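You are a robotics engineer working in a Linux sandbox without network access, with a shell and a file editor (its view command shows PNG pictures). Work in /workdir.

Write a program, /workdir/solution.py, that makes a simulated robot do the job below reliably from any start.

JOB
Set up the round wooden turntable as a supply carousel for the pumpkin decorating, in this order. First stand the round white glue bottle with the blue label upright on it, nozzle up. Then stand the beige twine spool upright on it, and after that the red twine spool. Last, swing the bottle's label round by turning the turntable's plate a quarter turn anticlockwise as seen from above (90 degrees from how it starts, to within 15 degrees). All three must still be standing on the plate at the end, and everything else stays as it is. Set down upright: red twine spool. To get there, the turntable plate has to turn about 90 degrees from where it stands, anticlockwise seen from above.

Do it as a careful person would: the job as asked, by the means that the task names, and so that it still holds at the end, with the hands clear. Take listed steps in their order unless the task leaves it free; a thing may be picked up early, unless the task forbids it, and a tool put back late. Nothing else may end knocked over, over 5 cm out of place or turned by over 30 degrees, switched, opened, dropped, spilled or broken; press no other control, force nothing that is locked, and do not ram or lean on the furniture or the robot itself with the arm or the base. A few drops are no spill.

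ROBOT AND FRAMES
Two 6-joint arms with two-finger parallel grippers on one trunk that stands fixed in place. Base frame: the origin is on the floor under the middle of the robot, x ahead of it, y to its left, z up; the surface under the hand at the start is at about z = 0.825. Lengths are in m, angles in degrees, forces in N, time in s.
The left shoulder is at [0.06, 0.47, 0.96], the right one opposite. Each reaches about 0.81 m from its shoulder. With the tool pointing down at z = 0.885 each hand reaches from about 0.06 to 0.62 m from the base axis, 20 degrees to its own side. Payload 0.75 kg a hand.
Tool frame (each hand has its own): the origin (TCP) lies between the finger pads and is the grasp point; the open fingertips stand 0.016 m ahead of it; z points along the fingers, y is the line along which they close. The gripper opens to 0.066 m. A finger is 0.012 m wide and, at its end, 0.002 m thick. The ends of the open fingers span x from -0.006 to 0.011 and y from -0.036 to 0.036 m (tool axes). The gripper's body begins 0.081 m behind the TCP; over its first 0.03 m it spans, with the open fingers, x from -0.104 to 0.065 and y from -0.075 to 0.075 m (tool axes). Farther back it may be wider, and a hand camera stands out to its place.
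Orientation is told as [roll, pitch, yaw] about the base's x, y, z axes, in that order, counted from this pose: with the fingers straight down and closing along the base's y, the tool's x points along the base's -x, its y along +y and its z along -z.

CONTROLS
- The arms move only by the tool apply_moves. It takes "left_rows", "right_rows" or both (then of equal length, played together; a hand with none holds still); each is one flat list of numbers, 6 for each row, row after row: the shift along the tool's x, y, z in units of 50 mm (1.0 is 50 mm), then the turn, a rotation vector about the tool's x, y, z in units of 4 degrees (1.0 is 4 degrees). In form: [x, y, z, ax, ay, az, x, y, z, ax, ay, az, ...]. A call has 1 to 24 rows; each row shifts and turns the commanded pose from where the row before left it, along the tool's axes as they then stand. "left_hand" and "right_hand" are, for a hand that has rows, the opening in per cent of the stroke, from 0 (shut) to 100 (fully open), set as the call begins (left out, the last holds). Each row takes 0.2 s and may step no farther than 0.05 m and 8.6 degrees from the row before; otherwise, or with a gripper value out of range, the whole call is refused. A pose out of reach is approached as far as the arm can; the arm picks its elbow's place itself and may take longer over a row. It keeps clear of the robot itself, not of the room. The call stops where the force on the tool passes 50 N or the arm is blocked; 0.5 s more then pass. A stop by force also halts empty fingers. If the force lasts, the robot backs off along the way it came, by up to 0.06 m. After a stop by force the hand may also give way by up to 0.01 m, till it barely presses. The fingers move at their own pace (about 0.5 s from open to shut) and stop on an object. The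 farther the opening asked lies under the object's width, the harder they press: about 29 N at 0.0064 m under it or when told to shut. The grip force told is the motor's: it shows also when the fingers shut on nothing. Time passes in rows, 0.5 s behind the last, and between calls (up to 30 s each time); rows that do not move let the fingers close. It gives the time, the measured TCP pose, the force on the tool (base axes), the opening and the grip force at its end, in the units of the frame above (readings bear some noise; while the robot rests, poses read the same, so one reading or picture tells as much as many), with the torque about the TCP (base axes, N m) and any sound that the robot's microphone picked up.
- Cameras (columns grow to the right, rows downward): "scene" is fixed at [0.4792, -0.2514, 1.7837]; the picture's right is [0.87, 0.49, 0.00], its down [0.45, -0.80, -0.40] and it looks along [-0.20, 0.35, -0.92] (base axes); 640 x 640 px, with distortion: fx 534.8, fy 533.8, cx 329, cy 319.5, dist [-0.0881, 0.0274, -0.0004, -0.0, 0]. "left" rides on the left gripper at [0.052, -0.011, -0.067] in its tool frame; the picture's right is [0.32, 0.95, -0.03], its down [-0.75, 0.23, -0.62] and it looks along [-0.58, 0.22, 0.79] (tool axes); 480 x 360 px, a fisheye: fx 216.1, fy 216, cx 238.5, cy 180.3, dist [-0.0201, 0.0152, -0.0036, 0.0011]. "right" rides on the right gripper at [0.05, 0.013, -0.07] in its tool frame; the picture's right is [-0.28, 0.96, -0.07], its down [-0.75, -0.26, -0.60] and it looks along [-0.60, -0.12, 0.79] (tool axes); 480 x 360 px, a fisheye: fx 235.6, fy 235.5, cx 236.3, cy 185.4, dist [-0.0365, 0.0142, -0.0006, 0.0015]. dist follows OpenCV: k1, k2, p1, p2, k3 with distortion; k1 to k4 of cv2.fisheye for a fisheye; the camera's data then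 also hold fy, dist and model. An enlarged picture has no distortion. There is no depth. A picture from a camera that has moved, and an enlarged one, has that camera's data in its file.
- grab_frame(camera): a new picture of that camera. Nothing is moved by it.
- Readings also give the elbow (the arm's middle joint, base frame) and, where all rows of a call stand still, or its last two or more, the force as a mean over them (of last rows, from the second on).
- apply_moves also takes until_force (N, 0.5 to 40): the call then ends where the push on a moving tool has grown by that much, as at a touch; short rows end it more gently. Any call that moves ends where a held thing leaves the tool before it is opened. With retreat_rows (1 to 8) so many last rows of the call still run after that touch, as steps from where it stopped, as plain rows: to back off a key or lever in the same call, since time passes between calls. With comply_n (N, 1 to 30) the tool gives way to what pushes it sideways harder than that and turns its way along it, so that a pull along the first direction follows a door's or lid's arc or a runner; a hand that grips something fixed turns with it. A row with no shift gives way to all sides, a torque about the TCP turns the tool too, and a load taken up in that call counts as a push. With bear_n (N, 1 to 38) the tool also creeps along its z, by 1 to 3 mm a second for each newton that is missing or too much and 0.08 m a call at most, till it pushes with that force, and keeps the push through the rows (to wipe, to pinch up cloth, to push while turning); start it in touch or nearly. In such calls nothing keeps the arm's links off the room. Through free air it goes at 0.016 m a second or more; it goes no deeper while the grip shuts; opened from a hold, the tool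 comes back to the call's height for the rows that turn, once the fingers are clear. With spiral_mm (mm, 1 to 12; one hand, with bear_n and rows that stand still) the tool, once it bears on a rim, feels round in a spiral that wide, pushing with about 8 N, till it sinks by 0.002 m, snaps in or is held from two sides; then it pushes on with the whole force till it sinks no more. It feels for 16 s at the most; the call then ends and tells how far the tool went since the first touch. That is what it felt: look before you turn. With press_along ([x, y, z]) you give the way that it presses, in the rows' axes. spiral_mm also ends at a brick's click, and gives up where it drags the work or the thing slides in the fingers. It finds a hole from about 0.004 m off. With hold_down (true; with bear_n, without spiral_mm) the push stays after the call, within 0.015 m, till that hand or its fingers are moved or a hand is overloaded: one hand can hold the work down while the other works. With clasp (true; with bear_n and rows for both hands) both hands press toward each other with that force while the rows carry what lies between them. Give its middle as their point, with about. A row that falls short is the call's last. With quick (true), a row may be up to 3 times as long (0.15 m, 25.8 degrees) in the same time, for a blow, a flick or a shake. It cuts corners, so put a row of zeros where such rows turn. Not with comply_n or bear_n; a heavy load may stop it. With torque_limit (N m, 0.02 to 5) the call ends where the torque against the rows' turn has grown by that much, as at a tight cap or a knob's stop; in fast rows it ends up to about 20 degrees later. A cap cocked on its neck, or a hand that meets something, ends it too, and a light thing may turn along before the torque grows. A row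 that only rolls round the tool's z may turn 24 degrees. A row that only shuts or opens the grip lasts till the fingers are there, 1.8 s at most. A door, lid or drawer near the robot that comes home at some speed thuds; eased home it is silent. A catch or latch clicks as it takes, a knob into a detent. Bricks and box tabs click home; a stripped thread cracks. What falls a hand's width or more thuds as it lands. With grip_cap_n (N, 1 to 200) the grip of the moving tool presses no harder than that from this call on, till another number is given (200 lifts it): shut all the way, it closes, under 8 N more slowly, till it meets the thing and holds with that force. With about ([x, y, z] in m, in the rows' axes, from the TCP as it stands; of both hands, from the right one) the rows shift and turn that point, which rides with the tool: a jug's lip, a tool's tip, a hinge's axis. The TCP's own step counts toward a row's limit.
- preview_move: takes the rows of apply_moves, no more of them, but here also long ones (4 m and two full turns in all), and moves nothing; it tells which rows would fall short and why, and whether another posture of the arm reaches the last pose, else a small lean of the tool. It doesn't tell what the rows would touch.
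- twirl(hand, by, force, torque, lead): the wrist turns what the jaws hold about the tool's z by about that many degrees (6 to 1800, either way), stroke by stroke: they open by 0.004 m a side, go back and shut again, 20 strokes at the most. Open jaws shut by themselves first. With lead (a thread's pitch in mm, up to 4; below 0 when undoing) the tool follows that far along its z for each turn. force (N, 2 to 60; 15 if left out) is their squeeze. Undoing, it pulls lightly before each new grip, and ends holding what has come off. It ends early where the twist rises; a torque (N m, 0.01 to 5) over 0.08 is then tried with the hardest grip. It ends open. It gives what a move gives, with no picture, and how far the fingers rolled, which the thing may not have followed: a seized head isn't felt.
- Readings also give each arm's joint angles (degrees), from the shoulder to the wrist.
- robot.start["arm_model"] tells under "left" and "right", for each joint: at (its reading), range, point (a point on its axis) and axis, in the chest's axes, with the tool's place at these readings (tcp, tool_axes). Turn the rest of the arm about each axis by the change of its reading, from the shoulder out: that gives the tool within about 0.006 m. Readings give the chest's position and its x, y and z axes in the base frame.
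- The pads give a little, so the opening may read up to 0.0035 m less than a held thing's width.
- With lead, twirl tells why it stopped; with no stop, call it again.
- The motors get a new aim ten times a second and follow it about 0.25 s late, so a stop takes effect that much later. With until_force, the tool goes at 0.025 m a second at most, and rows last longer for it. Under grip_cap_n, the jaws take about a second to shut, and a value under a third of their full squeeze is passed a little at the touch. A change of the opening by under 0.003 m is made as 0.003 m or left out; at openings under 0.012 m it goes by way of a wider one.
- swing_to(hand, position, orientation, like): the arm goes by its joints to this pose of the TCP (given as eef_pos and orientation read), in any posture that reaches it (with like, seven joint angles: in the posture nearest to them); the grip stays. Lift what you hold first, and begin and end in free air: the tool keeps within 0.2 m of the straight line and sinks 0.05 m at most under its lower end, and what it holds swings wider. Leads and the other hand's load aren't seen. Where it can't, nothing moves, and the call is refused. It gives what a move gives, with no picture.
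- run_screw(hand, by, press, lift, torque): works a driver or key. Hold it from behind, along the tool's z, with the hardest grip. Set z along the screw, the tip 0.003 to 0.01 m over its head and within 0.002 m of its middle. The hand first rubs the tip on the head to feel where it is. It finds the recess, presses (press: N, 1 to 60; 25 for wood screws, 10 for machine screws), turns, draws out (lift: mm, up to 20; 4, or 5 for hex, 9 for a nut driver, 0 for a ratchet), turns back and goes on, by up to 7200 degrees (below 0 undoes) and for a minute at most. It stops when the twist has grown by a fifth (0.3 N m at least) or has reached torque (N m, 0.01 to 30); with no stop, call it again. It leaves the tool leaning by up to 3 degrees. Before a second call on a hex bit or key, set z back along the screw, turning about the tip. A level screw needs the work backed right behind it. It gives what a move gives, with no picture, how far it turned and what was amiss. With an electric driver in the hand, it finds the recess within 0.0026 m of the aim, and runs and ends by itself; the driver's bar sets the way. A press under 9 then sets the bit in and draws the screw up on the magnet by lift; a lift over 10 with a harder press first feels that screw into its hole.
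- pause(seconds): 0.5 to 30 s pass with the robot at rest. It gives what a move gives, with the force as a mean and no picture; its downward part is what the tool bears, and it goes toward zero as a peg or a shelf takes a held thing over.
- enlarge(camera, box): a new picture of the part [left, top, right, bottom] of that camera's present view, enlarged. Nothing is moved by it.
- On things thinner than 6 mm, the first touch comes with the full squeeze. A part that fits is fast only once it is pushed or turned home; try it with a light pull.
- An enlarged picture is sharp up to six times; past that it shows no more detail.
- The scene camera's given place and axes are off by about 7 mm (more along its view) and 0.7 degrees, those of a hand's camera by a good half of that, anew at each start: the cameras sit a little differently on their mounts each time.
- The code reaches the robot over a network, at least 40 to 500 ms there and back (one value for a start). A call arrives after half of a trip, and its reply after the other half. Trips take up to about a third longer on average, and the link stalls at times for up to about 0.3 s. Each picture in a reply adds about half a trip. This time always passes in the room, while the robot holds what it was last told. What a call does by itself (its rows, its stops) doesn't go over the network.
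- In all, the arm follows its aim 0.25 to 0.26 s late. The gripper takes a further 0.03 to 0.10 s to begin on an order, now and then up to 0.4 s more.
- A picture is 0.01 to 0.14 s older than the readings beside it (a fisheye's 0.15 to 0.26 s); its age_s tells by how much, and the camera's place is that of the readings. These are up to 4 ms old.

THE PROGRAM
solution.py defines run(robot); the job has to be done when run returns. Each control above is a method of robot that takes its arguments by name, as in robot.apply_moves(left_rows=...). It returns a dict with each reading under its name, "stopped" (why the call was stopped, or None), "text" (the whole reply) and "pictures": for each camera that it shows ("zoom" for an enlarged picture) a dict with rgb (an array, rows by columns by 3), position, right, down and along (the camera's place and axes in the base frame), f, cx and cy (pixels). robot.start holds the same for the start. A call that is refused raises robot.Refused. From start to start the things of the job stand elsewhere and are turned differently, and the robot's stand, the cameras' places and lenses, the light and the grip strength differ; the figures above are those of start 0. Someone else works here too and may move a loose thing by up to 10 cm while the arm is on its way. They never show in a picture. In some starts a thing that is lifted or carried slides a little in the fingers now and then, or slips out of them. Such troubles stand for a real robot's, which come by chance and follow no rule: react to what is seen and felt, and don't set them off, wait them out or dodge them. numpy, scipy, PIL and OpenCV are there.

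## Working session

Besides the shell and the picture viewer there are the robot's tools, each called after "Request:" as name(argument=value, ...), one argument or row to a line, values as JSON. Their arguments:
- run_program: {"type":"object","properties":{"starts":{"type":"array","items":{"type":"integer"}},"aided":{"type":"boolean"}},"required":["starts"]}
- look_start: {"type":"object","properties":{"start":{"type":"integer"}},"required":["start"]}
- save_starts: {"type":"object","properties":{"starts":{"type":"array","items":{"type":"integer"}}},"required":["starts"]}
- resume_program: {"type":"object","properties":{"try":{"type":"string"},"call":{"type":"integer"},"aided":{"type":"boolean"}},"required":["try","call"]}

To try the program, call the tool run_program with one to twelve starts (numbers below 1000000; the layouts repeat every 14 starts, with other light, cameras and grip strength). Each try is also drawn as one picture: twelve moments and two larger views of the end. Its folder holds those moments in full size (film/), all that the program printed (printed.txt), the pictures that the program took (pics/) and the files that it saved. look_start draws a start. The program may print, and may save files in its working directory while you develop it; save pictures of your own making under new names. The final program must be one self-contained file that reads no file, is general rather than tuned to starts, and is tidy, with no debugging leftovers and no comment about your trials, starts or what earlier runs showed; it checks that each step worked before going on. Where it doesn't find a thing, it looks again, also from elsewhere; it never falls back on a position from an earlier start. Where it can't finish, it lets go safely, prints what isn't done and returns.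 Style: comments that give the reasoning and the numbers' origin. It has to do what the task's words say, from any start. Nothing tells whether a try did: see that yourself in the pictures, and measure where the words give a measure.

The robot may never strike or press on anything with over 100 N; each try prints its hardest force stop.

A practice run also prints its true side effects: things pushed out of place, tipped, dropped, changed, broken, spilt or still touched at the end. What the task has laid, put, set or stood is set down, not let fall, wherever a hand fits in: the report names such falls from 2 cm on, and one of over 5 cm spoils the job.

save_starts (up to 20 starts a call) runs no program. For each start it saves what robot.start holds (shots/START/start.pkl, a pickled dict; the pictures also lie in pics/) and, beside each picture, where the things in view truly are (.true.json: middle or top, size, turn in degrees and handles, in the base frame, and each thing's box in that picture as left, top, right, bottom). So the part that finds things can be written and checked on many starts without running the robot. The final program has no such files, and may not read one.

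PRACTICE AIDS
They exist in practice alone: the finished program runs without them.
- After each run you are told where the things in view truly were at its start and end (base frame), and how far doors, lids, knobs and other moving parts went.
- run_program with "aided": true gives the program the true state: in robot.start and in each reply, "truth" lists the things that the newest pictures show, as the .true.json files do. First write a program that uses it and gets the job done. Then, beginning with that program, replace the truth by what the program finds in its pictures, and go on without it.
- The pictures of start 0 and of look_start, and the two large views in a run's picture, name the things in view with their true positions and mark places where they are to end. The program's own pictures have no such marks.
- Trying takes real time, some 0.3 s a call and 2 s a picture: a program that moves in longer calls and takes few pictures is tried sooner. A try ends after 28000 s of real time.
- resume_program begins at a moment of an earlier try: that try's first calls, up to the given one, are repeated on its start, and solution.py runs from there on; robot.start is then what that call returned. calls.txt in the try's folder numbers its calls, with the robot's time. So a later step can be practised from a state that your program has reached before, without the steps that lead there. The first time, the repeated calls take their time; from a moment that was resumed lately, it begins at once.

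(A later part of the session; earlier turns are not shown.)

View /workdir/v/h.png

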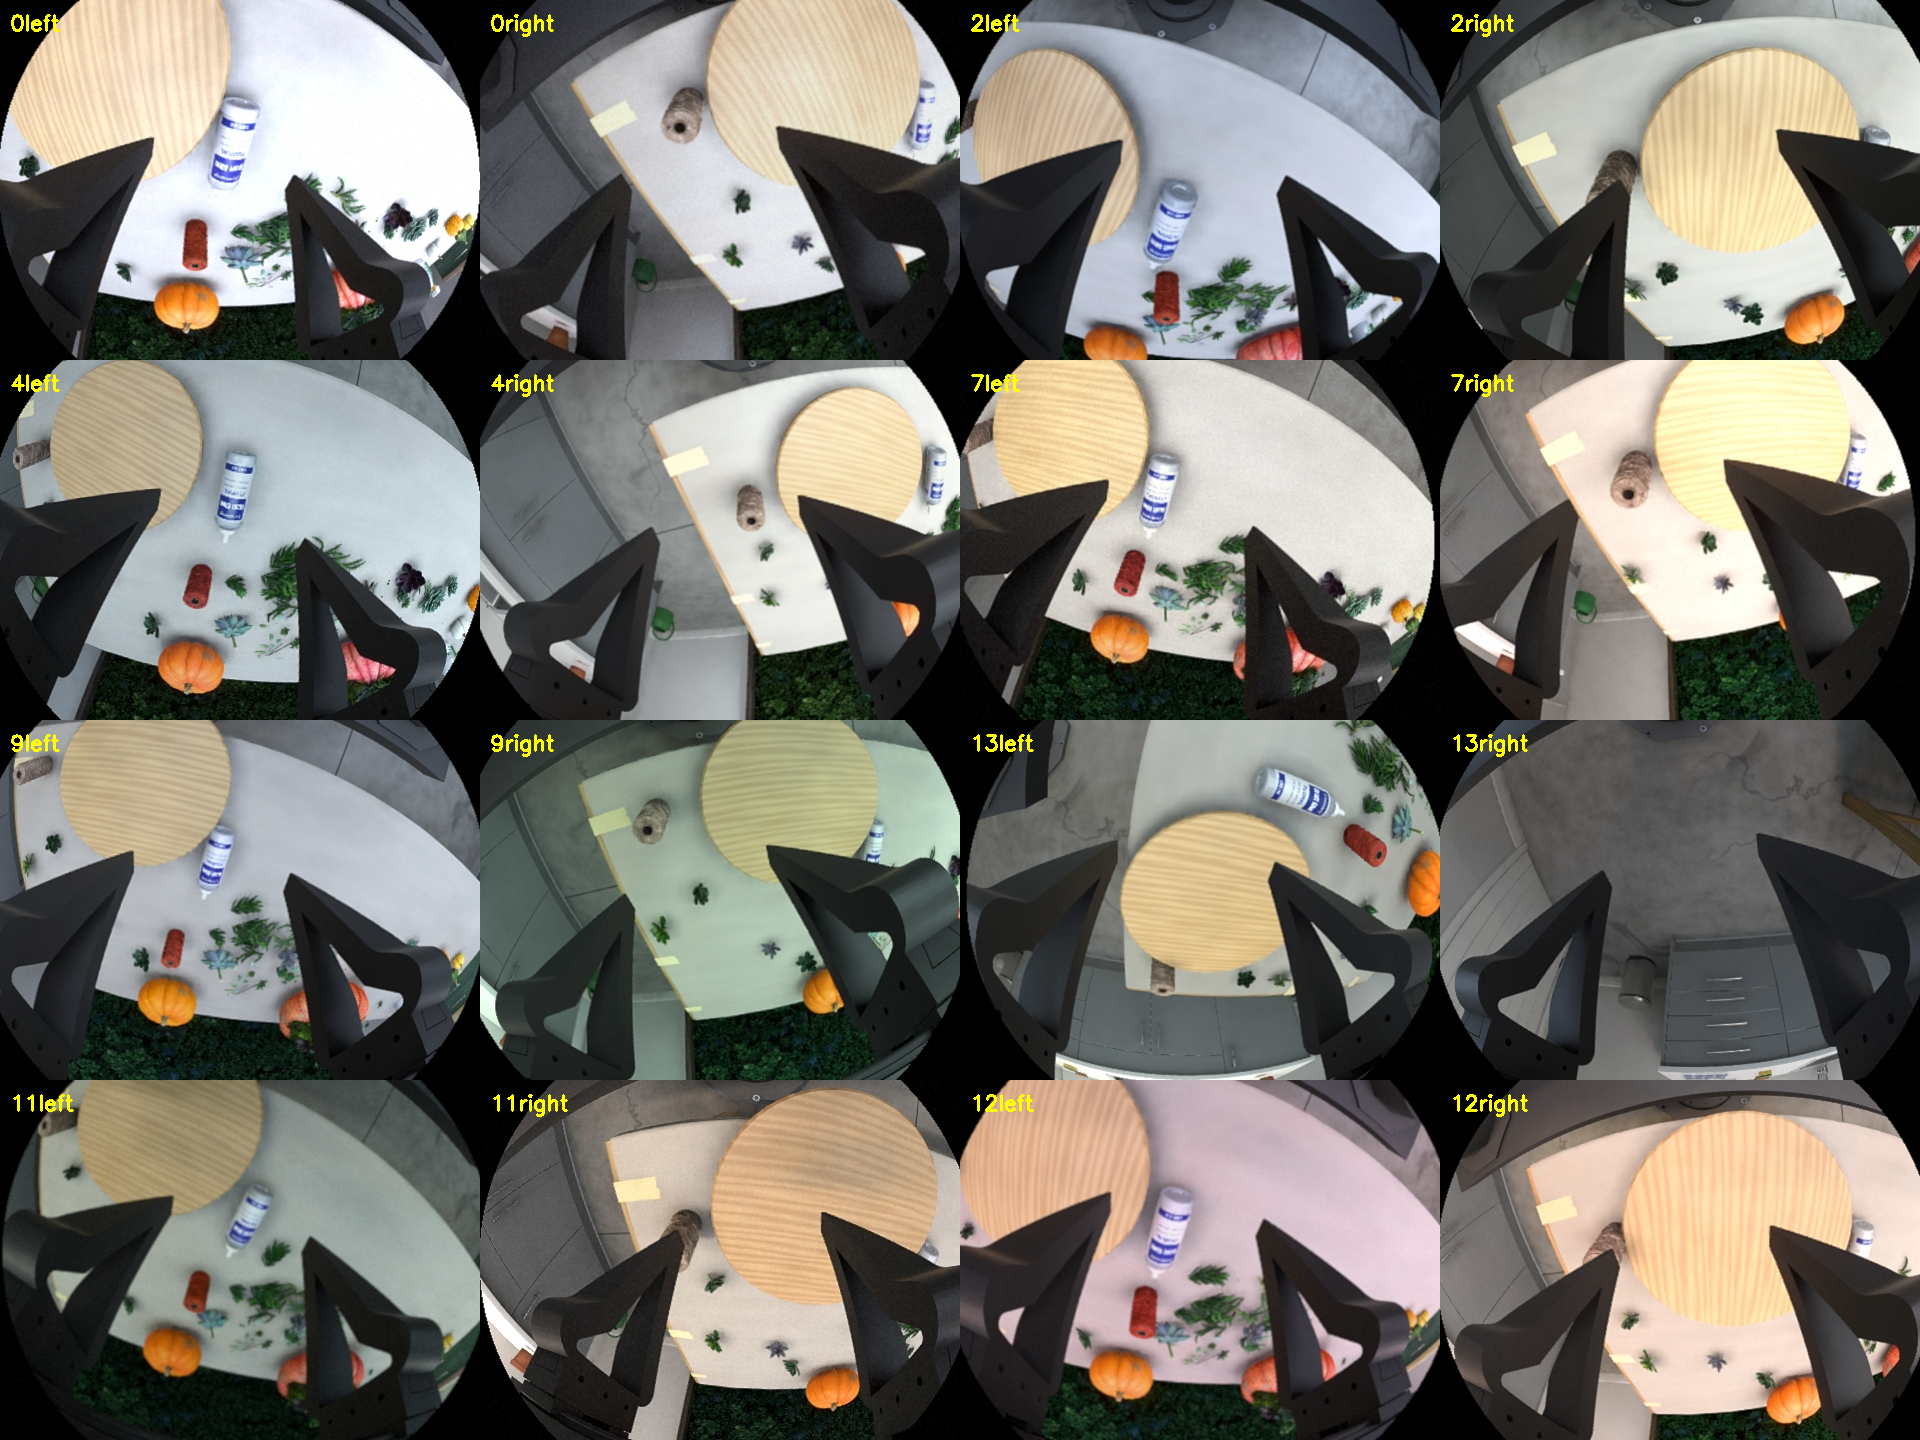

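Request:
save_starts(
  starts=[20,21,22,23,24,25,26,27,28,29,30,31,32,33,34,35,36,37,38,39],
)

```text
shots/20: start.pkl, pics/000_scene.true.json, pics/000_right.true.json, pics/000_left.true.json
shots/21: start.pkl, pics/000_scene.true.json, pics/000_right.true.json, pics/000_left.true.json
shots/22: start.pkl, pics/000_scene.true.json, pics/000_right.true.json, pics/000_left.true.json
shots/23: start.pkl, pics/000_scene.true.json, pics/000_right.true.json, pics/000_left.true.json
shots/24: start.pkl, pics/000_scene.true.json, pics/000_right.true.json, pics/000_left.true.json
shots/25: start.pkl, pics/000_scene.true.json, pics/000_right.true.json, pics/000_left.true.json
shots/26: start.pkl, pics/000_scene.true.json, pics/000_right.true.json, pics/000_left.true.json
shots/27: start.pkl, pics/000_scene.true.json, pics/000_right.true.json, pics/000_left.true.json
shots/28: start.pkl, pics/000_scene.true.json, pics/000_right.true.json, pics/000_left.true.json
shots/29: start.pkl, pics/000_scene.true.json, pics/000_right.true.json, pics/000_left.true.json
shots/30: start.pkl, pics/000_scene.true.json, pics/000_right.true.json, pics/000_left.true.json
shots/31: start.pkl, pics/000_scene.true.json, pics/000_right.true.json, pics/000_left.true.json
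shots/32: start.pkl, pics/000_scene.true.json, pics/000_right.true.json, pics/000_left.true.json
shots/33: start.pkl, pics/000_scene.true.json, pics/000_right.true.json, pics/000_left.true.json
shots/34: start.pkl, pics/000_scene.true.json, pics/000_right.true.json, pics/000_left.true.json
shots/35: start.pkl, pics/000_scene.true.json, pics/000_right.true.json, pics/000_left.true.json
shots/36: start.pkl, pics/000_scene.true.json, pics/000_right.true.json, pics/000_left.true.json
shots/37: start.pkl, pics/000_scene.true.json, pics/000_right.true.json, pics/000_left.true.json
shots/38: start.pkl, pics/000_scene.true.json, pics/000_right.true.json, pics/000_left.true.json
shots/39: start.pkl, pics/000_scene.true.json, pics/000_right.true.json, pics/000_left.true.json
```

Request:
save_starts(
  starts=[40,41,42,43,44,45,46,47,48,49,50,51,52,53,54,55,69,83,97,111],
)

```text
shots/40: start.pkl, pics/000_scene.true.json, pics/000_right.true.json, pics/000_left.true.json
shots/41: start.pkl, pics/000_scene.true.json, pics/000_right.true.json, pics/000_left.true.json
shots/42: start.pkl, pics/000_scene.true.json, pics/000_right.true.json, pics/000_left.true.json
shots/43: start.pkl, pics/000_scene.true.json, pics/000_right.true.json, pics/000_left.true.json
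shots/44: start.pkl, pics/000_scene.true.json, pics/000_right.true.json, pics/000_left.true.json
shots/45: start.pkl, pics/000_scene.true.json, pics/000_right.true.json, pics/000_left.true.json
shots/46: start.pkl, pics/000_scene.true.json, pics/000_right.true.json, pics/000_left.true.json
shots/47: start.pkl, pics/000_scene.true.json, pics/000_right.true.json, pics/000_left.true.json
shots/48: start.pkl, pics/000_scene.true.json, pics/000_right.true.json, pics/000_left.true.json
shots/49: start.pkl, pics/000_scene.true.json, pics/000_right.true.json, pics/000_left.true.json
shots/50: start.pkl, pics/000_scene.true.json, pics/000_right.true.json, pics/000_left.true.json
shots/51: start.pkl, pics/000_scene.true.json, pics/000_right.true.json, pics/000_left.true.json
shots/52: start.pkl, pics/000_scene.true.json, pics/000_right.true.json, pics/000_left.true.json
shots/53: start.pkl, pics/000_scene.true.json, pics/000_right.true.json, pics/000_left.true.json
shots/54: start.pkl, pics/000_scene.true.json, pics/000_right.true.json, pics/000_left.true.json
shots/55: start.pkl, pics/000_scene.true.json, pics/000_right.true.json, pics/000_left.true.json
shots/69: start.pkl, pics/000_scene.true.json, pics/000_right.true.json, pics/000_left.true.json
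shots/83: start.pkl, pics/000_scene.true.json, pics/000_right.true.json, pics/000_left.true.json
shots/97: start.pkl, pics/000_scene.true.json, pics/000_right.true.json, pics/000_left.true.json
shots/111: start.pkl, pics/000_scene.true.json, pics/000_right.true.json, pics/000_left.true.json
```

```bash
cd /workdir && python3 -c "
import cv2, numpy as np, os
ids=sorted(int(d) for d in os.listdir('shots'))[18:]
ims=[]
for i in ids:
    im=cv2.resize(cv2.imread(f'shots/{i}/pics/000_scene.png'),(256,256),interpolation=cv2.INTER_AREA); cv2.putText(im,str(i),(5,20),0,0.6,(0,255,255),2); ims.append(im)
cv2.imwrite('v/m.png',np.vstack([np.hstack(ims[k*7:k*7+7]) for k in range(6)]))
for i in sorted(int(d) for d in os.listdir('shots')):
    print(i,[round(float((cv2.imread(f'shots/{i}/pics/000_{c}.png').min(2)>=250).mean()),2) for c in ['scene','left','right']],end='; ')
"
```

```text
0 [0.0, 0.15, 0.0]; 1 [0.0, 0.0, 0.0]; 2 [0.57, 0.0, 0.0]; 3 [0.0, 0.0, 0.0]; 4 [0.0, 0.0, 0.0]; 5 [0.0, 0.0, 0.0]; 6 [0.0, 0.0, 0.0]; 7 [0.0, 0.0, 0.0]; 8 [0.0, 0.0, 0.0]; 9 [0.0, 0.0, 0.0]; 10 [0.0, 0.0, 0.0]; 11 [0.0, 0.0, 0.0]; 12 [0.0, 0.0, 0.0]; 13 [0.0, 0.0, 0.0]; 14 [0.0, 0.06, 0.0]; 15 [0.0, 0.0, 0.01]; 16 [0.0, 0.0, 0.0]; 17 [0.0, 0.0, 0.0]; 18 [0.0, 0.0, 0.0]; 19 [0.0, 0.0, 0.0]; 20 [0.0, 0.01, 0.0]; 21 [0.01, 0.11, 0.0]; 22 [0.0, 0.03, 0.0]; 23 [0.0, 0.0, 0.0]; 24 [0.0, 0.0, 0.08]; 25 [0.0, 0.0, 0.0]; 26 [0.0, 0.03, 0.0]; 27 [0.0, 0.0, 0.0]; 28 [0.0, 0.0, 0.0]; 29 [0.0, 0.0, 0.0]; 30 [0.0, 0.0, 0.01]; 31 [0.0, 0.0, 0.0]; 32 [0.0, 0.0, 0.0]; 33 [0.0, 0.0, 0.0]; 34 [0.0, 0.0, 0.0]; 35 [0.0, 0.0, 0.0]; 36 [0.0, 0.0, 0.0]; 37 [0.0, 0.0, 0.0]; 38 [0.0, 0.0, 0.0]; 39 [0.0, 0.0, 0.01]; 40 [0.0, 0.0, 0.0]; 41 [0.0, 0.0, 0.0]; 42 [0.0, 0.0, 0.0]; 43 [0.0, 0.0, 0.0]; 44 [0.0, 0.0, 0.14]; 45 [0.0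, 0.0, 0.0]; 46 [0.0, 0.04, 0.25]; 47 [0.0, 0.0, 0.0]; 48 [0.06, 0.01, 0.0]; 49 [0.0, 0.0, 0.0]; 50 [0.0, 0.0, 0.0]; 51 [0.0, 0.0, 0.0]; 52 [0.0, 0.0, 0.0]; 53 [0.0, 0.0, 0.0]; 54 [0.0, 0.0, 0.0]; 55 [0.0, 0.0, 0.0]; 69 [0.0, 0.0, 0.0]; 83 [0.0, 0.0, 0.0]; 97 [0.12, 0.0, 0.0]; 111 [0.0, 0.0, 0.0]; 
```

View /workdir/v/m.png

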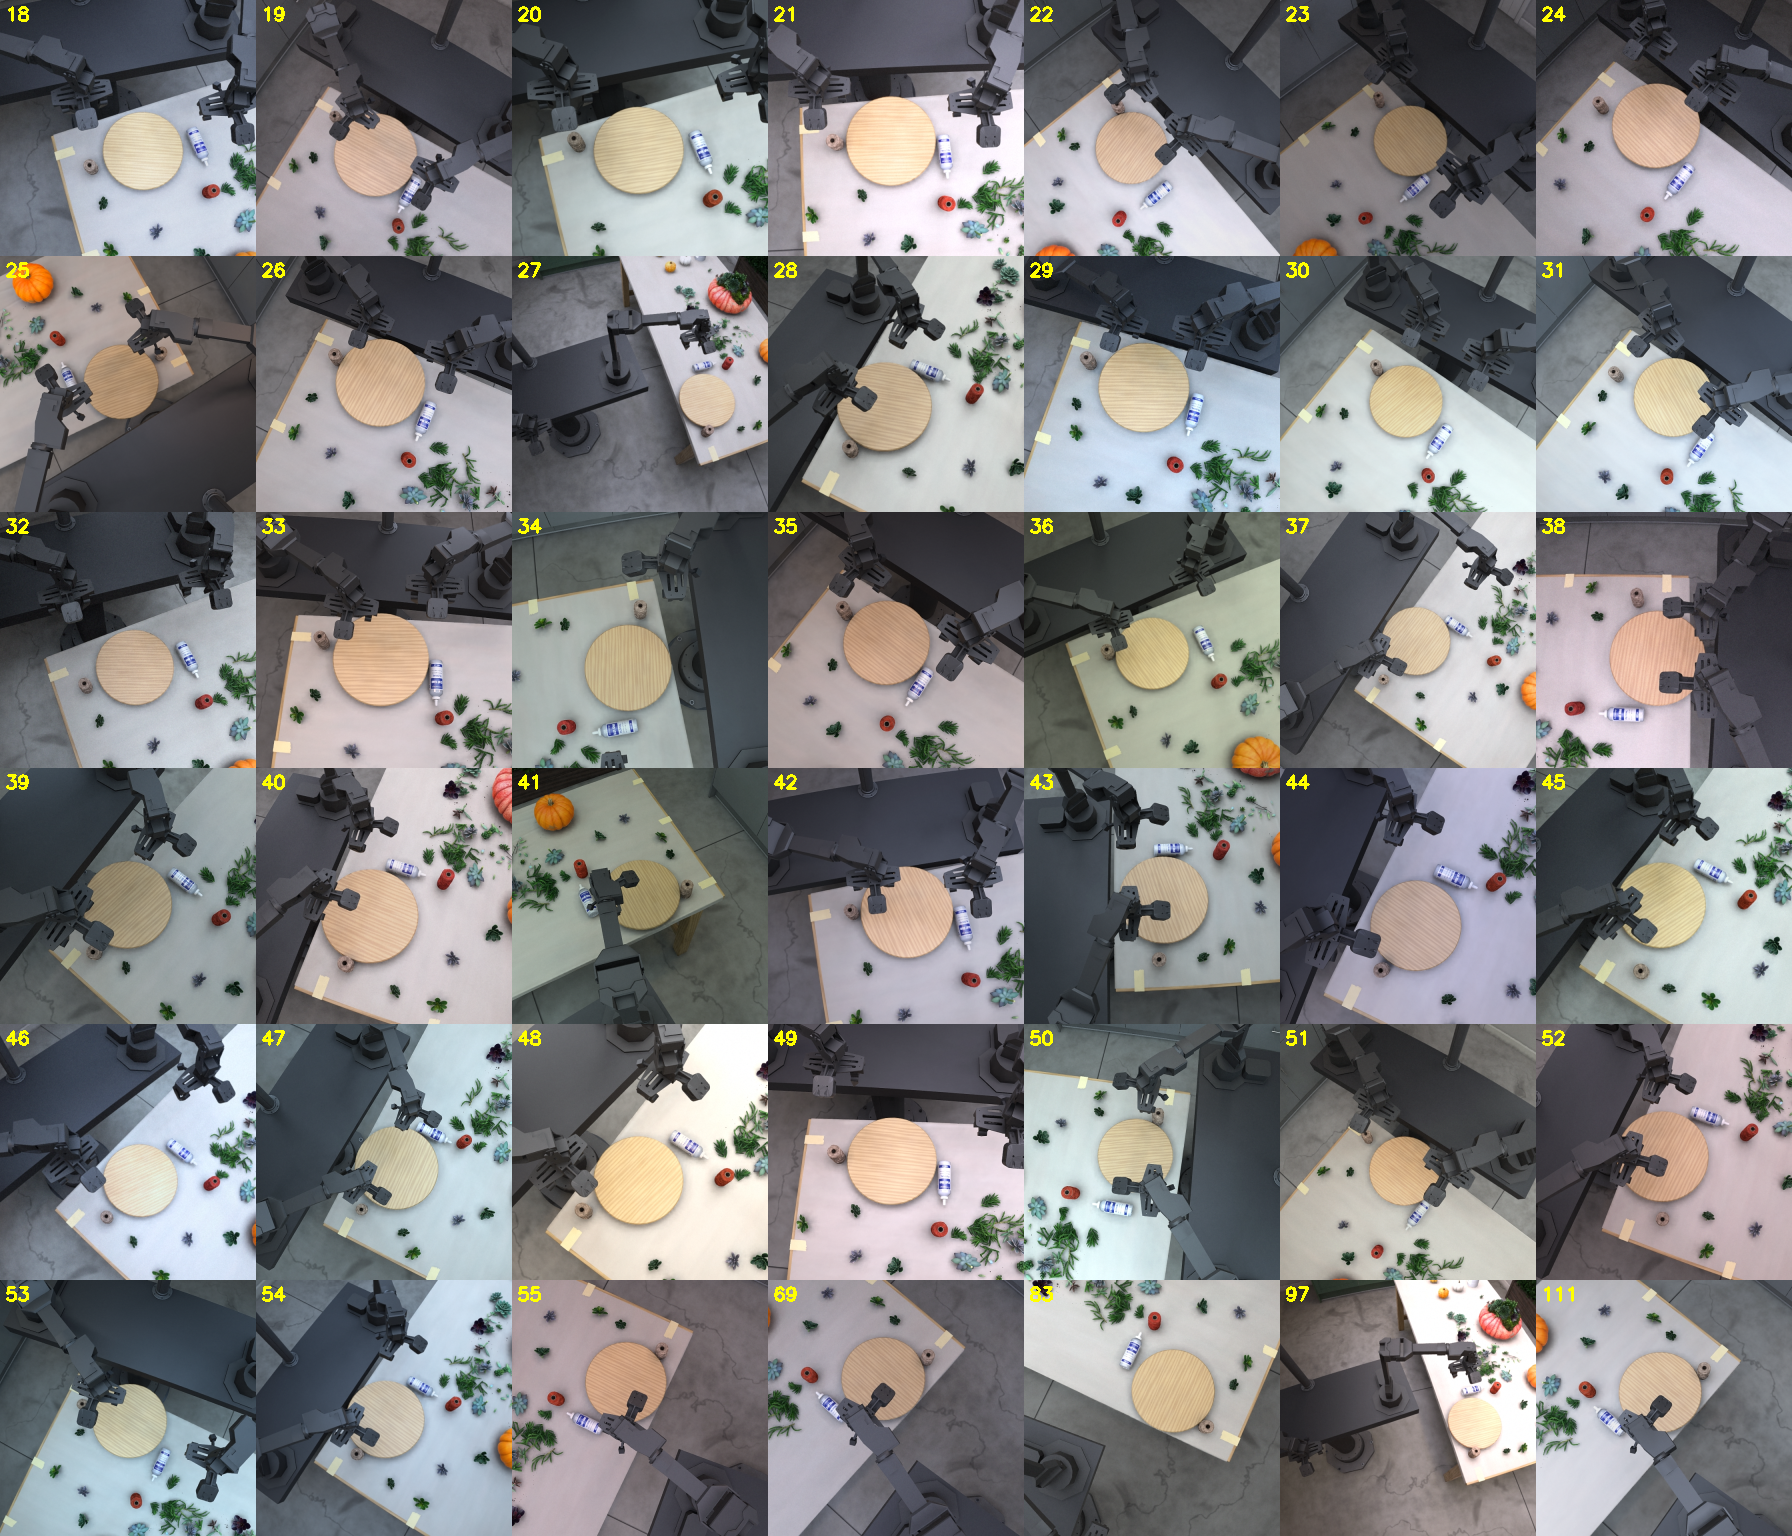

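```bash
cd /workdir && python3 -c "
import json,pickle,os,numpy as np
from scipy.spatial.transform import Rotation as Ro
D=np.diag([-1.,1,-1])
for i in [13,27,41,55,69,83,97,111]:
    s=pickle.load(open(f'shots/{i}/start.pkl','rb'))
    T={t['name']:t for t in json.load(open(f'shots/{i}/pics/000_scene.true.json'))['things']}
    print(i,s['left_eef_pos'],s['left_orientation'],s['right_eef_pos'],T['turntable']['top'])
for h in ['left','right']:
  P=[]
  for i in sorted(int(d) for d in os.listdir('shots')):
    s=pickle.load(open(f'shots/{i}/start.pkl','rb'))
    R=Ro.from_euler('xyz',s[h+'_orientation'],degrees=True).as_matrix()@D
    p=s['pictures'][h]
    P.append(np.r_[R.T@(p['position']-s[h+'_eef_pos']),R.T@p['along'],R.T@p['right'],p['f']])
  P=np.array(P); np.set_printoptions(precision=3,suppress=True,linewidth=150); print(h,P.min(0),P.max(0),P.std(0),sep='\n')
"
cat > solution.py <<'EOF'
import numpy as np, time, pickle
def run(robot):
    def show(tag, r):
        print(tag, r['clock'], r['stopped'], r['left_eef_pos'], r['left_orientation'], r['left_ft_force'], list(r.get('pictures', {})), round(time.time()-t0,1))
    t0=time.time()
    show('start', robot.start)
    r=robot.apply_moves(left_rows=[0]*6); show('zero', r); print(r['text']); print(list(r.keys())); print(type(r['pictures']), type(r['pictures'].get('left')))
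    print(r.get('truth'))
    r=robot.apply_moves(left_rows=[0]*6); show('zero', r)
    for k,row in enumerate([[0,0,.5,0,0,0]*2,[0,0,-.5,0,0,0]*2,[0,.5,0,0,0,0]*2,[0,-.5,0,0,0,0]*2,[0,0.04,0,0,0,0],[0,0.04,0,0,0,0],[0,0.04,0,0,0,0]]):
        r=robot.apply_moves(left_rows=row); show(str(row[:6]), r)
    r=robot.pause(seconds=0.5); show('pause', r); print(r['text'])
    r=robot.grab_frame(camera='left'); print(r['text'], list(r.keys()), time.time()-t0)
    r=robot.enlarge(camera='scene', box=[250,230,570,470]); print(r['text'], {k:(v if k!='rgb' else v.shape) for k,v in r['pictures']['zoom'].items()}, time.time()-t0)
    r=robot.preview_move(left_rows=[-10,0,0,0,0,0]); print(r)
    r=robot.swing_to(hand='left', position=[0.4,0.3,1.05], orientation=[0,0,0]); show('swing', r); print(r['text'])
    r=robot.swing_to(hand='left', position=[0.4,0.3,1.04], orientation=[0,0,0]); show('swing', r)
    r=robot.apply_moves(left_rows=[0]*6, left_hand=0); show('zero', r); print(r['left_gripper_width'], r['left_gripper_force'])
    r=robot.swing_to(hand='left', position=[0.45,0.1,1.05], orientation=[0,-90,-43]); show('swing', r); print(r['left_joint angles'])
    r=robot.enlarge(camera='scene', box=[280,150,530,400])
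    r=robot.swing_to(hand='left', position=[0.45,0.1,1.05], orientation=[90,0,47]); show('swing', r); print(r['left_joint angles'])
    r=robot.enlarge(camera='scene', box=[280,150,530,400])
EOF
```

```text
13 [0.1741, 0.8113, 1.017] [-0.5, 0.2, 0.1] [0.288, 0.0241, 0.9628] [0.348, 0.888, 0.801]
27 [0.1747, 0.8121, 1.0843] [-0.6, 0.3, 0.0] [0.2849, 0.0507, 0.9622] [0.348, 0.888, 0.801]
41 [0.1744, 0.8106, 0.9872] [-0.5, 0.2, 0.0] [0.288, 0.022, 0.9628] [0.348, 0.888, 0.801]
55 [0.1742, 0.8104, 1.01] [-0.6, 0.3, 0.0] [0.2876, 0.0263, 0.9627] [0.348, 0.888, 0.801]
69 [0.1745, 0.8117, 1.0578] [-0.6, 0.3, 0.0] [0.3534, 0.0012, 0.9624] [0.348, 0.888, 0.801]
83 [0.2733, 0.3686, 1.0594] [0.2, 0.4, -0.1] [0.2879, 0.0255, 0.9628] [0.348, 0.888, 0.801]
97 [0.1744, 0.8117, 1.0623] [-0.6, 0.2, 0.0] [0.2873, 0.0293, 0.9626] [0.348, 0.888, 0.801]
111 [0.1744, 0.8109, 1.0002] [-0.6, 0.3, 0.0] [0.3533, 0.0068, 0.9626] [0.348, 0.888, 0.801]
left
[  0.045  -0.02   -0.072  -0.66    0.092   0.744   0.148   0.938  -0.091 215.8  ]
[  0.056  -0.006  -0.066  -0.498   0.228   0.848   0.346   0.989   0.102 259.8  ]
[ 0.003  0.004  0.002  0.039  0.036  0.028  0.048  0.012  0.049 10.616]
right
[  0.043   0.007  -0.072  -0.651  -0.222   0.749  -0.355   0.934  -0.111 208.3  ]
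[  0.056   0.02   -0.066  -0.496  -0.077   0.851  -0.17    0.985   0.105 248.   ]
[0.003 0.004 0.002 0.043 0.036 0.031 0.048 0.013 0.054 7.613]
```

Request:
run_program(
  starts=[0],
  aided=true,
)

```text
start 0: the program crashed; ended at 16 s after 19 calls; force stops 0; side effects: none; picture: runs/004_start0/film.png
truly, at the start (base frame, m): craft glue bottle middle [0.457, 0.268, 0.849], turned -89.0 degrees; turntable top [0.359, 0.067, 0.868], turned 19.0 degrees; jute twine spool middle [0.331, -0.136, 0.872], turned -45.0 degrees; red twine spool middle [0.644, 0.245, 0.872], turned 83.0 degrees; turntable plate middle [0.359, 0.067, 0.858], turned to 0.0 degrees (shut 0.0, open 360.0); glue tip cap middle [0.532, 0.27, 0.849], turned -89.0 degrees; green senecio sprig middle [0.509, 0.426, 0.835], turned -85.0 degrees; houseleek rosette middle [0.544, -0.114, 0.845], turned -95.0 degrees; green senecio sprig middle [0.598, 0.416, 0.838], turned -89.0 degrees; green senecio sprig middle [0.647, 0.346, 0.835], turned -74.0 degrees; watch chain sprig middle [0.604, 0.433, 0.845], turned -88.0 degrees; green senecio sprig middle [0.63, 0.404, 0.836], turned -89.0 degrees; green senecio sprig middle [0.664, 0.412, 0.837], turned -89.0 degrees; green senecio sprig middle [0.65, 0.449, 0.842], turned -89.0 degrees; watch chain sprig middle [0.519, 0.548, 0.832], turned -120.0 degrees; watch chain sprig middle [0.633, 0.494, 0.835], turned -88.0 degrees
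truly, at the end (base frame, m): craft glue bottle middle [0.457, 0.268, 0.849], turned -89.0 degrees; turntable top [0.359, 0.067, 0.868], turned 19.0 degrees; jute twine spool middle [0.331, -0.136, 0.872], turned -45.0 degrees; red twine spool middle [0.644, 0.245, 0.872], turned 83.0 degrees; turntable plate middle [0.359, 0.067, 0.858], turned to 0.0 degrees (shut 0.0, open 360.0); glue tip cap middle [0.532, 0.27, 0.849], turned -89.0 degrees; houseleek rosette middle [0.544, -0.114, 0.845], turned -95.0 degrees; lilac graptoveria rosette middle [0.723, -0.01, 0.846], turned -79.0 degrees; green senecio sprig middle [0.647, 0.346, 0.835], turned -74.0 degrees; green senecio sprig middle [0.509, 0.426, 0.835], turned -85.0 degrees; green senecio sprig middle [0.598, 0.416, 0.838], turned -89.0 degrees; green senecio sprig middle [0.63, 0.404, 0.836], turned -89.0 degrees; watch chain sprig middle [0.604, 0.433, 0.845], turned -88.0 degrees; green aeonium rosette middle [0.716, -0.181, 0.848], turned -126.0 degrees; long-stemmed blue rosette middle [0.734, 0.365, 0.867], turned -87.0 degrees; green senecio sprig middle [0.664, 0.412, 0.837], turned -89.0 degrees
truly, parts that move: turntable plate turns from 0 (shut) to 360 (open) degrees: 0 at the start, 0 to 0 on the way, 0 at the end
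cio sprig', 'centre': [0.63, 0.404, 0.836], 'size': [0.083, 0.053, 0.022], 'yaw': -89.0, 'tilt': 0, 'foot_top_z': [0.825, 0.847]}, {'name': 'green senecio sprig', 'centre': [0.664, 0.412, 0.837], 'size': [0.083, 0.051, 0.025], 'yaw': -89.0, 'tilt': 0, 'foot_top_z': [0.825, 0.85]}, {'name': 'green senecio sprig', 'centre': [0.65, 0.449, 0.842], 'size': [0.056, 0.036, 0.018], 'yaw': -89.0, 'tilt': 1, 'foot_top_z': [0.832, 0.851]}, {'name': 'watch chain sprig', 'centre': [0.519, 0.548, 0.832], 'size': [0.162, 0.054, 0.014], 'yaw': -120.0, 'tilt': 1, 'foot_top_z': [0.825, 0.839]}, {'name': 'watch chain sprig', 'centre': [0.633, 0.494, 0.835], 'size': [0.114, 0.116, 0.02], 'yaw': -88.0, 'tilt': 1, 'foot_top_z': [0.824, 0.847]}], 'pictures': {}}
swing 10.2 None [0.3989, 0.2992, 1.0455] [0.1, 0.3, 0.2] [-7.0, 3.5, -2.7] [] 7.4
clock: 10.2
left_eef_pos: [0.3989, 0.2992, 1.0455]
left_orientation: [0.1, 0.3, 0.2]
left_ft_force: [-7.0, 3.5, -2.7]
left_wrist_torque: [-0.1, -0.39, 0.06]
left_gripper_width: 0.066
left_gripper_force: 0.2
left_joint angles: [26.7, 4.0, 0.0, 87.8, 0.0, 88.4, 26.9]
left_elbow: [0.132, 0.434, 1.2549]
right_eef_pos: [0.2804, -0.0746, 1.1001]
right_orientation: [-0.6, 0.4, 0.1]
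right_ft_force: [-5.0, -10.0, -7.4]
right_wrist_torque: [0.38, -0.14, 0.02]
right_gripper_width: 0.066
right_gripper_force: 0.1
right_joint angles: [60.8, 21.9, 0.0, 51.9, 0.1, 107.0, 60.7]
right_elbow: [0.1419, -0.324, 1.2161]
chest position: [-0.0001, -0.0001, 0.96]
chest axes: [[1.0, 0.0, 0.0], [0.0, 1.0, 0.0], [0.0, 0.0, 1.0]]
swing 11.0 None [0.3996, 0.3, 1.0396] [0.0, 0.1, 0.2] [2.1, -2.3, 6.8] [] 8.0
zero 12.2 None [0.3997, 0.3001, 1.0383] [0.1, 0.2, 0.2] [-3.6, 1.8, 2.1] [] 9.0
0.0 21.6
swing 15.4 None [0.4513, 0.1003, 1.0473] [-5.4, -89.1, -37.4] [2.7, -0.7, 6.4] [] 11.3
[43.7, 9.9, 0.0, 120.6, 1.5, -39.6, -1.1]
Traceback (most recent call last):
  File "solution.py", line 21, in run
    r=robot.swing_to(hand='left', position=[0.45,0.1,1.05], orientation=[90,0,47]); show('swing', r); print(r['left_joint angles'])
Refused: it found no way there; nothing moved
```

```bash
cd /workdir && ls -R runs/004_start0 | head -60; cut -c1-330 runs/004_start0/printed.txt | head -90 | grep -v '^right_\|^chest'; cat runs/004_start0/calls.txt | cut -c1-150
```

```text
runs/004_start0:
calls.txt
film
film.png
pics
printed.txt
solution.py

runs/004_start0/film:
00_0s.png
01_0s.png
02_5s.png
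03_5s.png
04_5s.png
05_5s.png
06_11s.png
07_11s.png
08_11s.png
09_11s.png
10_16s.png
11_16s.png

runs/004_start0/pics:
000_left.json
000_left.png
000_right.json
000_right.png
000_scene.json
000_scene.png
012_left.json
012_left.png
013_zoom.json
013_zoom.png
020_zoom.json
020_zoom.png
start 0.0 None [0.3535, 0.2242, 1.0439] [0.4, 0.4, -0.1] [0.3, -0.3, 0.0] ['scene', 'right', 'left'] 0.0
zero 0.8 None [0.3534, 0.2244, 1.0439] [0.4, 0.4, -0.1] [1.2, -0.2, 0.7] [] 0.5
clock: 0.8
left_eef_pos: [0.3534, 0.2244, 1.0439]
left_orientation: [0.4, 0.4, -0.1]
left_ft_force: [1.2, -0.2, 0.7]
left_mean force: [0.36, -0.11, 0.26]
left_wrist_torque: [-0.07, 0.04, 0.01]
left_gripper_width: 0.066
left_gripper_force: 0.1
left_joint angles: [40.0, 4.9, 0.0, 87.0, 0.0, 88.7, 39.8]
left_elbow: [0.1249, 0.415, 1.2542]
left joints allow a turn about the tool's z of: [210.0, -130.0]
['stopped', 'text', 'clock', 'left_eef_pos', 'left_orientation', 'left_ft_force', 'left_mean force', 'left_wrist_torque', 'left_gripper_width', 'left_gripper_force', 'left_joint angles', 'left_elbow', 'right_eef_pos', 'right_orientation', 'right_ft_force', 'right_mean force', 'right_wrist_torque', 'right_gripper_width', 'right_g
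<class 'dict'> <class 'NoneType'>
[{'name': 'craft glue bottle', 'centre': [0.457, 0.268, 0.849], 'size': [0.048, 0.048, 0.16], 'yaw': -89.0, 'tilt': 90, 'foot_top_z': [0.825, 0.873]}, {'name': 'turntable', 'top': [0.359, 0.067, 0.868], 'size': [0.239, 0.239], 'yaw': 19.0}, {'name': 'jute twine spool', 'centre': [0.331, -0.136, 0.872], 'size': [0.045, 0.043, 0.0
zero 1.6 None [0.3534, 0.2243, 1.0439] [0.4, 0.4, -0.1] [1.2, -0.1, -0.1] [] 0.9
[0, 0, 0.5, 0, 0, 0] 2.5 None [0.3531, 0.2247, 1.0019] [-0.1, -0.3, -0.1] [2.2, -0.6, 6.0] [] 1.4
[0, 0, -0.5, 0, 0, 0] 3.5 None [0.3522, 0.2251, 1.0384] [0.8, 0.8, -0.1] [-5.0, 4.5, -7.3] [] 2.0
[0, 0.5, 0, 0, 0, 0] 4.5 None [0.3544, 0.2712, 1.0385] [0.9, 1.3, 0.0] [13.8, -9.6, 4.8] [] 2.5
[0, -0.5, 0, 0, 0, 0] 5.5 None [0.351, 0.2264, 1.0455] [0.2, 0.1, -0.2] [-10.1, 9.7, -7.4] [] 3.0
[0, 0.04, 0, 0, 0, 0] 6.2 None [0.3513, 0.2259, 1.0455] [0.2, 0.1, -0.2] [-9.3, 7.9, -6.1] [] 3.8
[0, 0.04, 0, 0, 0, 0] 7.0 None [0.3525, 0.2275, 1.0455] [0.2, 0.1, 0.0] [-3.1, 0.9, -0.7] [] 4.2
[0, 0.04, 0, 0, 0, 0] 7.8 None [0.3532, 0.2284, 1.0458] [0.2, 0.1, 0.0] [4.1, -4.9, 4.5] [] 4.6
pause 8.9 None [0.3532, 0.2284, 1.0458] [0.2, 0.1, 0.0] [3.3, -4.1, 4.0] [] 5.2
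clock: 8.9
left_eef_pos: [0.3532, 0.2284, 1.0458]
left_orientation: [0.2, 0.1, 0.0]
left_ft_force: [3.3, -4.1, 4.0]
left_mean force: [3.65, -4.25, 4.41]
left_wrist_torque: [-0.16, -0.04, 0.05]
left_gripper_width: 0.066
left_gripper_force: 0.1
left_joint angles: [39.5, 4.1, 0.0, 87.7, 0.0, 88.4, 39.4]
left_elbow: [0.1221, 0.419, 1.255]
taken ['stopped', 'text', 'taken', 'truth', 'pictures'] 5.892090320587158
1.96 times; it has an f, cx and cy of its own {'position': array([ 0.4792, -0.2514,  1.7837]), 'right': array([0.8737, 0.4865, 0.    ]), 'down': array([ 0.4454, -0.7999, -0.4022]), 'along': array([-0.1957,  0.3514, -0.9155]), 'f': 1047.8, 'cx': 156.1, 'cy': 258.0, 'age_s': 0.078, 'rgb': (640, 640, 3)} 6.597597360610962
{'stopped': None, 'text': 'left hand would fall short: row 1 (row 1: the arm is stretched; short by 0.317 m and 0.0 degrees; no clear posture reaches the last pose from here)', 'left hand would fall short': 'row 1 (row 1: the arm is stretched; short by 0.317 m and 0.0 degrees; no clear posture reaches the last pose from here)', 
swing 10.2 None [0.3989, 0.2992, 1.0455] [0.1, 0.3, 0.2] [-7.0, 3.5, -2.7] [] 7.4
clock: 10.2
left_eef_pos: [0.3989, 0.2992, 1.0455]
left_orientation: [0.1, 0.3, 0.2]
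left_ft_force: [-7.0, 3.5, -2.7]
left_wrist_torque: [-0.1, -0.39, 0.06]
left_gripper_width: 0.066
left_gripper_force: 0.2
left_joint angles: [26.7, 4.0, 0.0, 87.8, 0.0, 88.4, 26.9]
left_elbow: [0.132, 0.434, 1.2549]
swing 11.0 None [0.3996, 0.3, 1.0396] [0.0, 0.1, 0.2] [2.1, -2.3, 6.8] [] 8.0
zero 12.2 None [0.3997, 0.3001, 1.0383] [0.1, 0.2, 0.2] [-3.6, 1.8, 2.1] [] 9.0
0.0 21.6
swing 15.4 None [0.4513, 0.1003, 1.0473] [-5.4, -89.1, -37.4] [2.7, -0.7, 6.4] [] 11.3
[43.7, 9.9, 0.0, 120.6, 1.5, -39.6, -1.1]
Traceback (most recent call last):
1 0.8 s apply_moves
2 1.6 s apply_moves
3 2.5 s apply_moves
4 3.5 s apply_moves
5 4.5 s apply_moves
6 5.5 s apply_moves
7 6.2 s apply_moves
8 7.0 s apply_moves
9 7.8 s apply_moves
10 8.9 s pause
11 8.9 s grab_frame
12 9.1 s enlarge
13 9.2 s preview_move
14 10.2 s swing_to
15 11.0 s swing_to
16 12.2 s apply_moves
17 15.4 s swing_to
18 15.5 s enlarge
```

View /workdir/runs/004_start0/film.png

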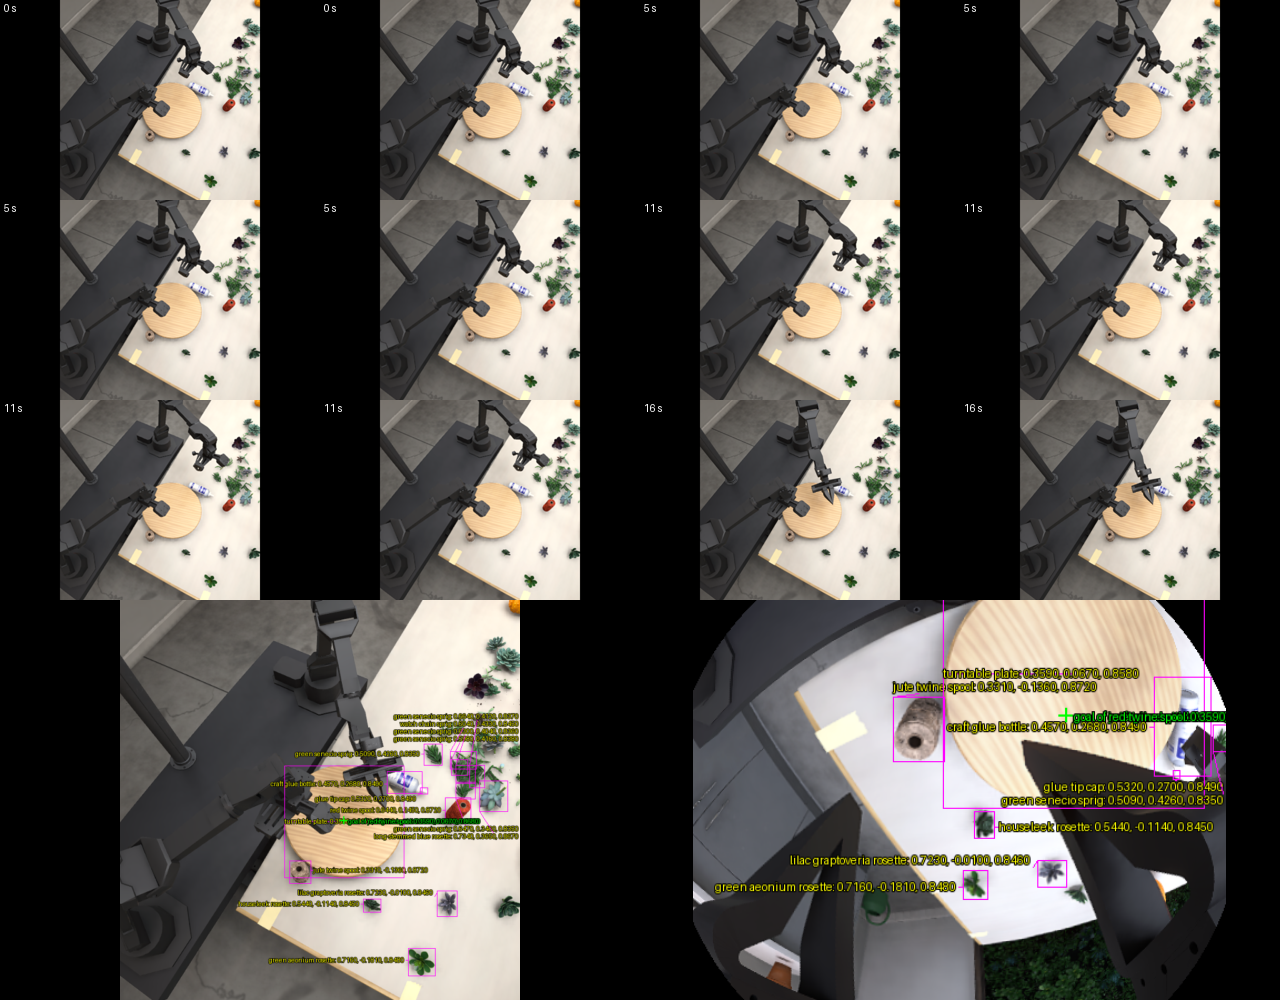

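```bash
cd /workdir && python3 -c "
import cv2,numpy as np
cv2.imwrite('v/a.png',np.hstack([cv2.imread('runs/004_start0/pics/013_zoom.png'),cv2.imread('runs/004_start0/pics/020_zoom.png')]))"; cat runs/004_start0/pics/020_zoom.json
```

```text
{"position": [0.4792, -0.2514, 1.7837], "right": [0.8737, 0.4865, 0.0], "down": [0.4454, -0.7999, -0.4022], "along": [-0.1957, 0.3514, -0.9155], "f": 1341.8, "cx": 124.5, "cy": 434.5, "age_s": 0.098}
```

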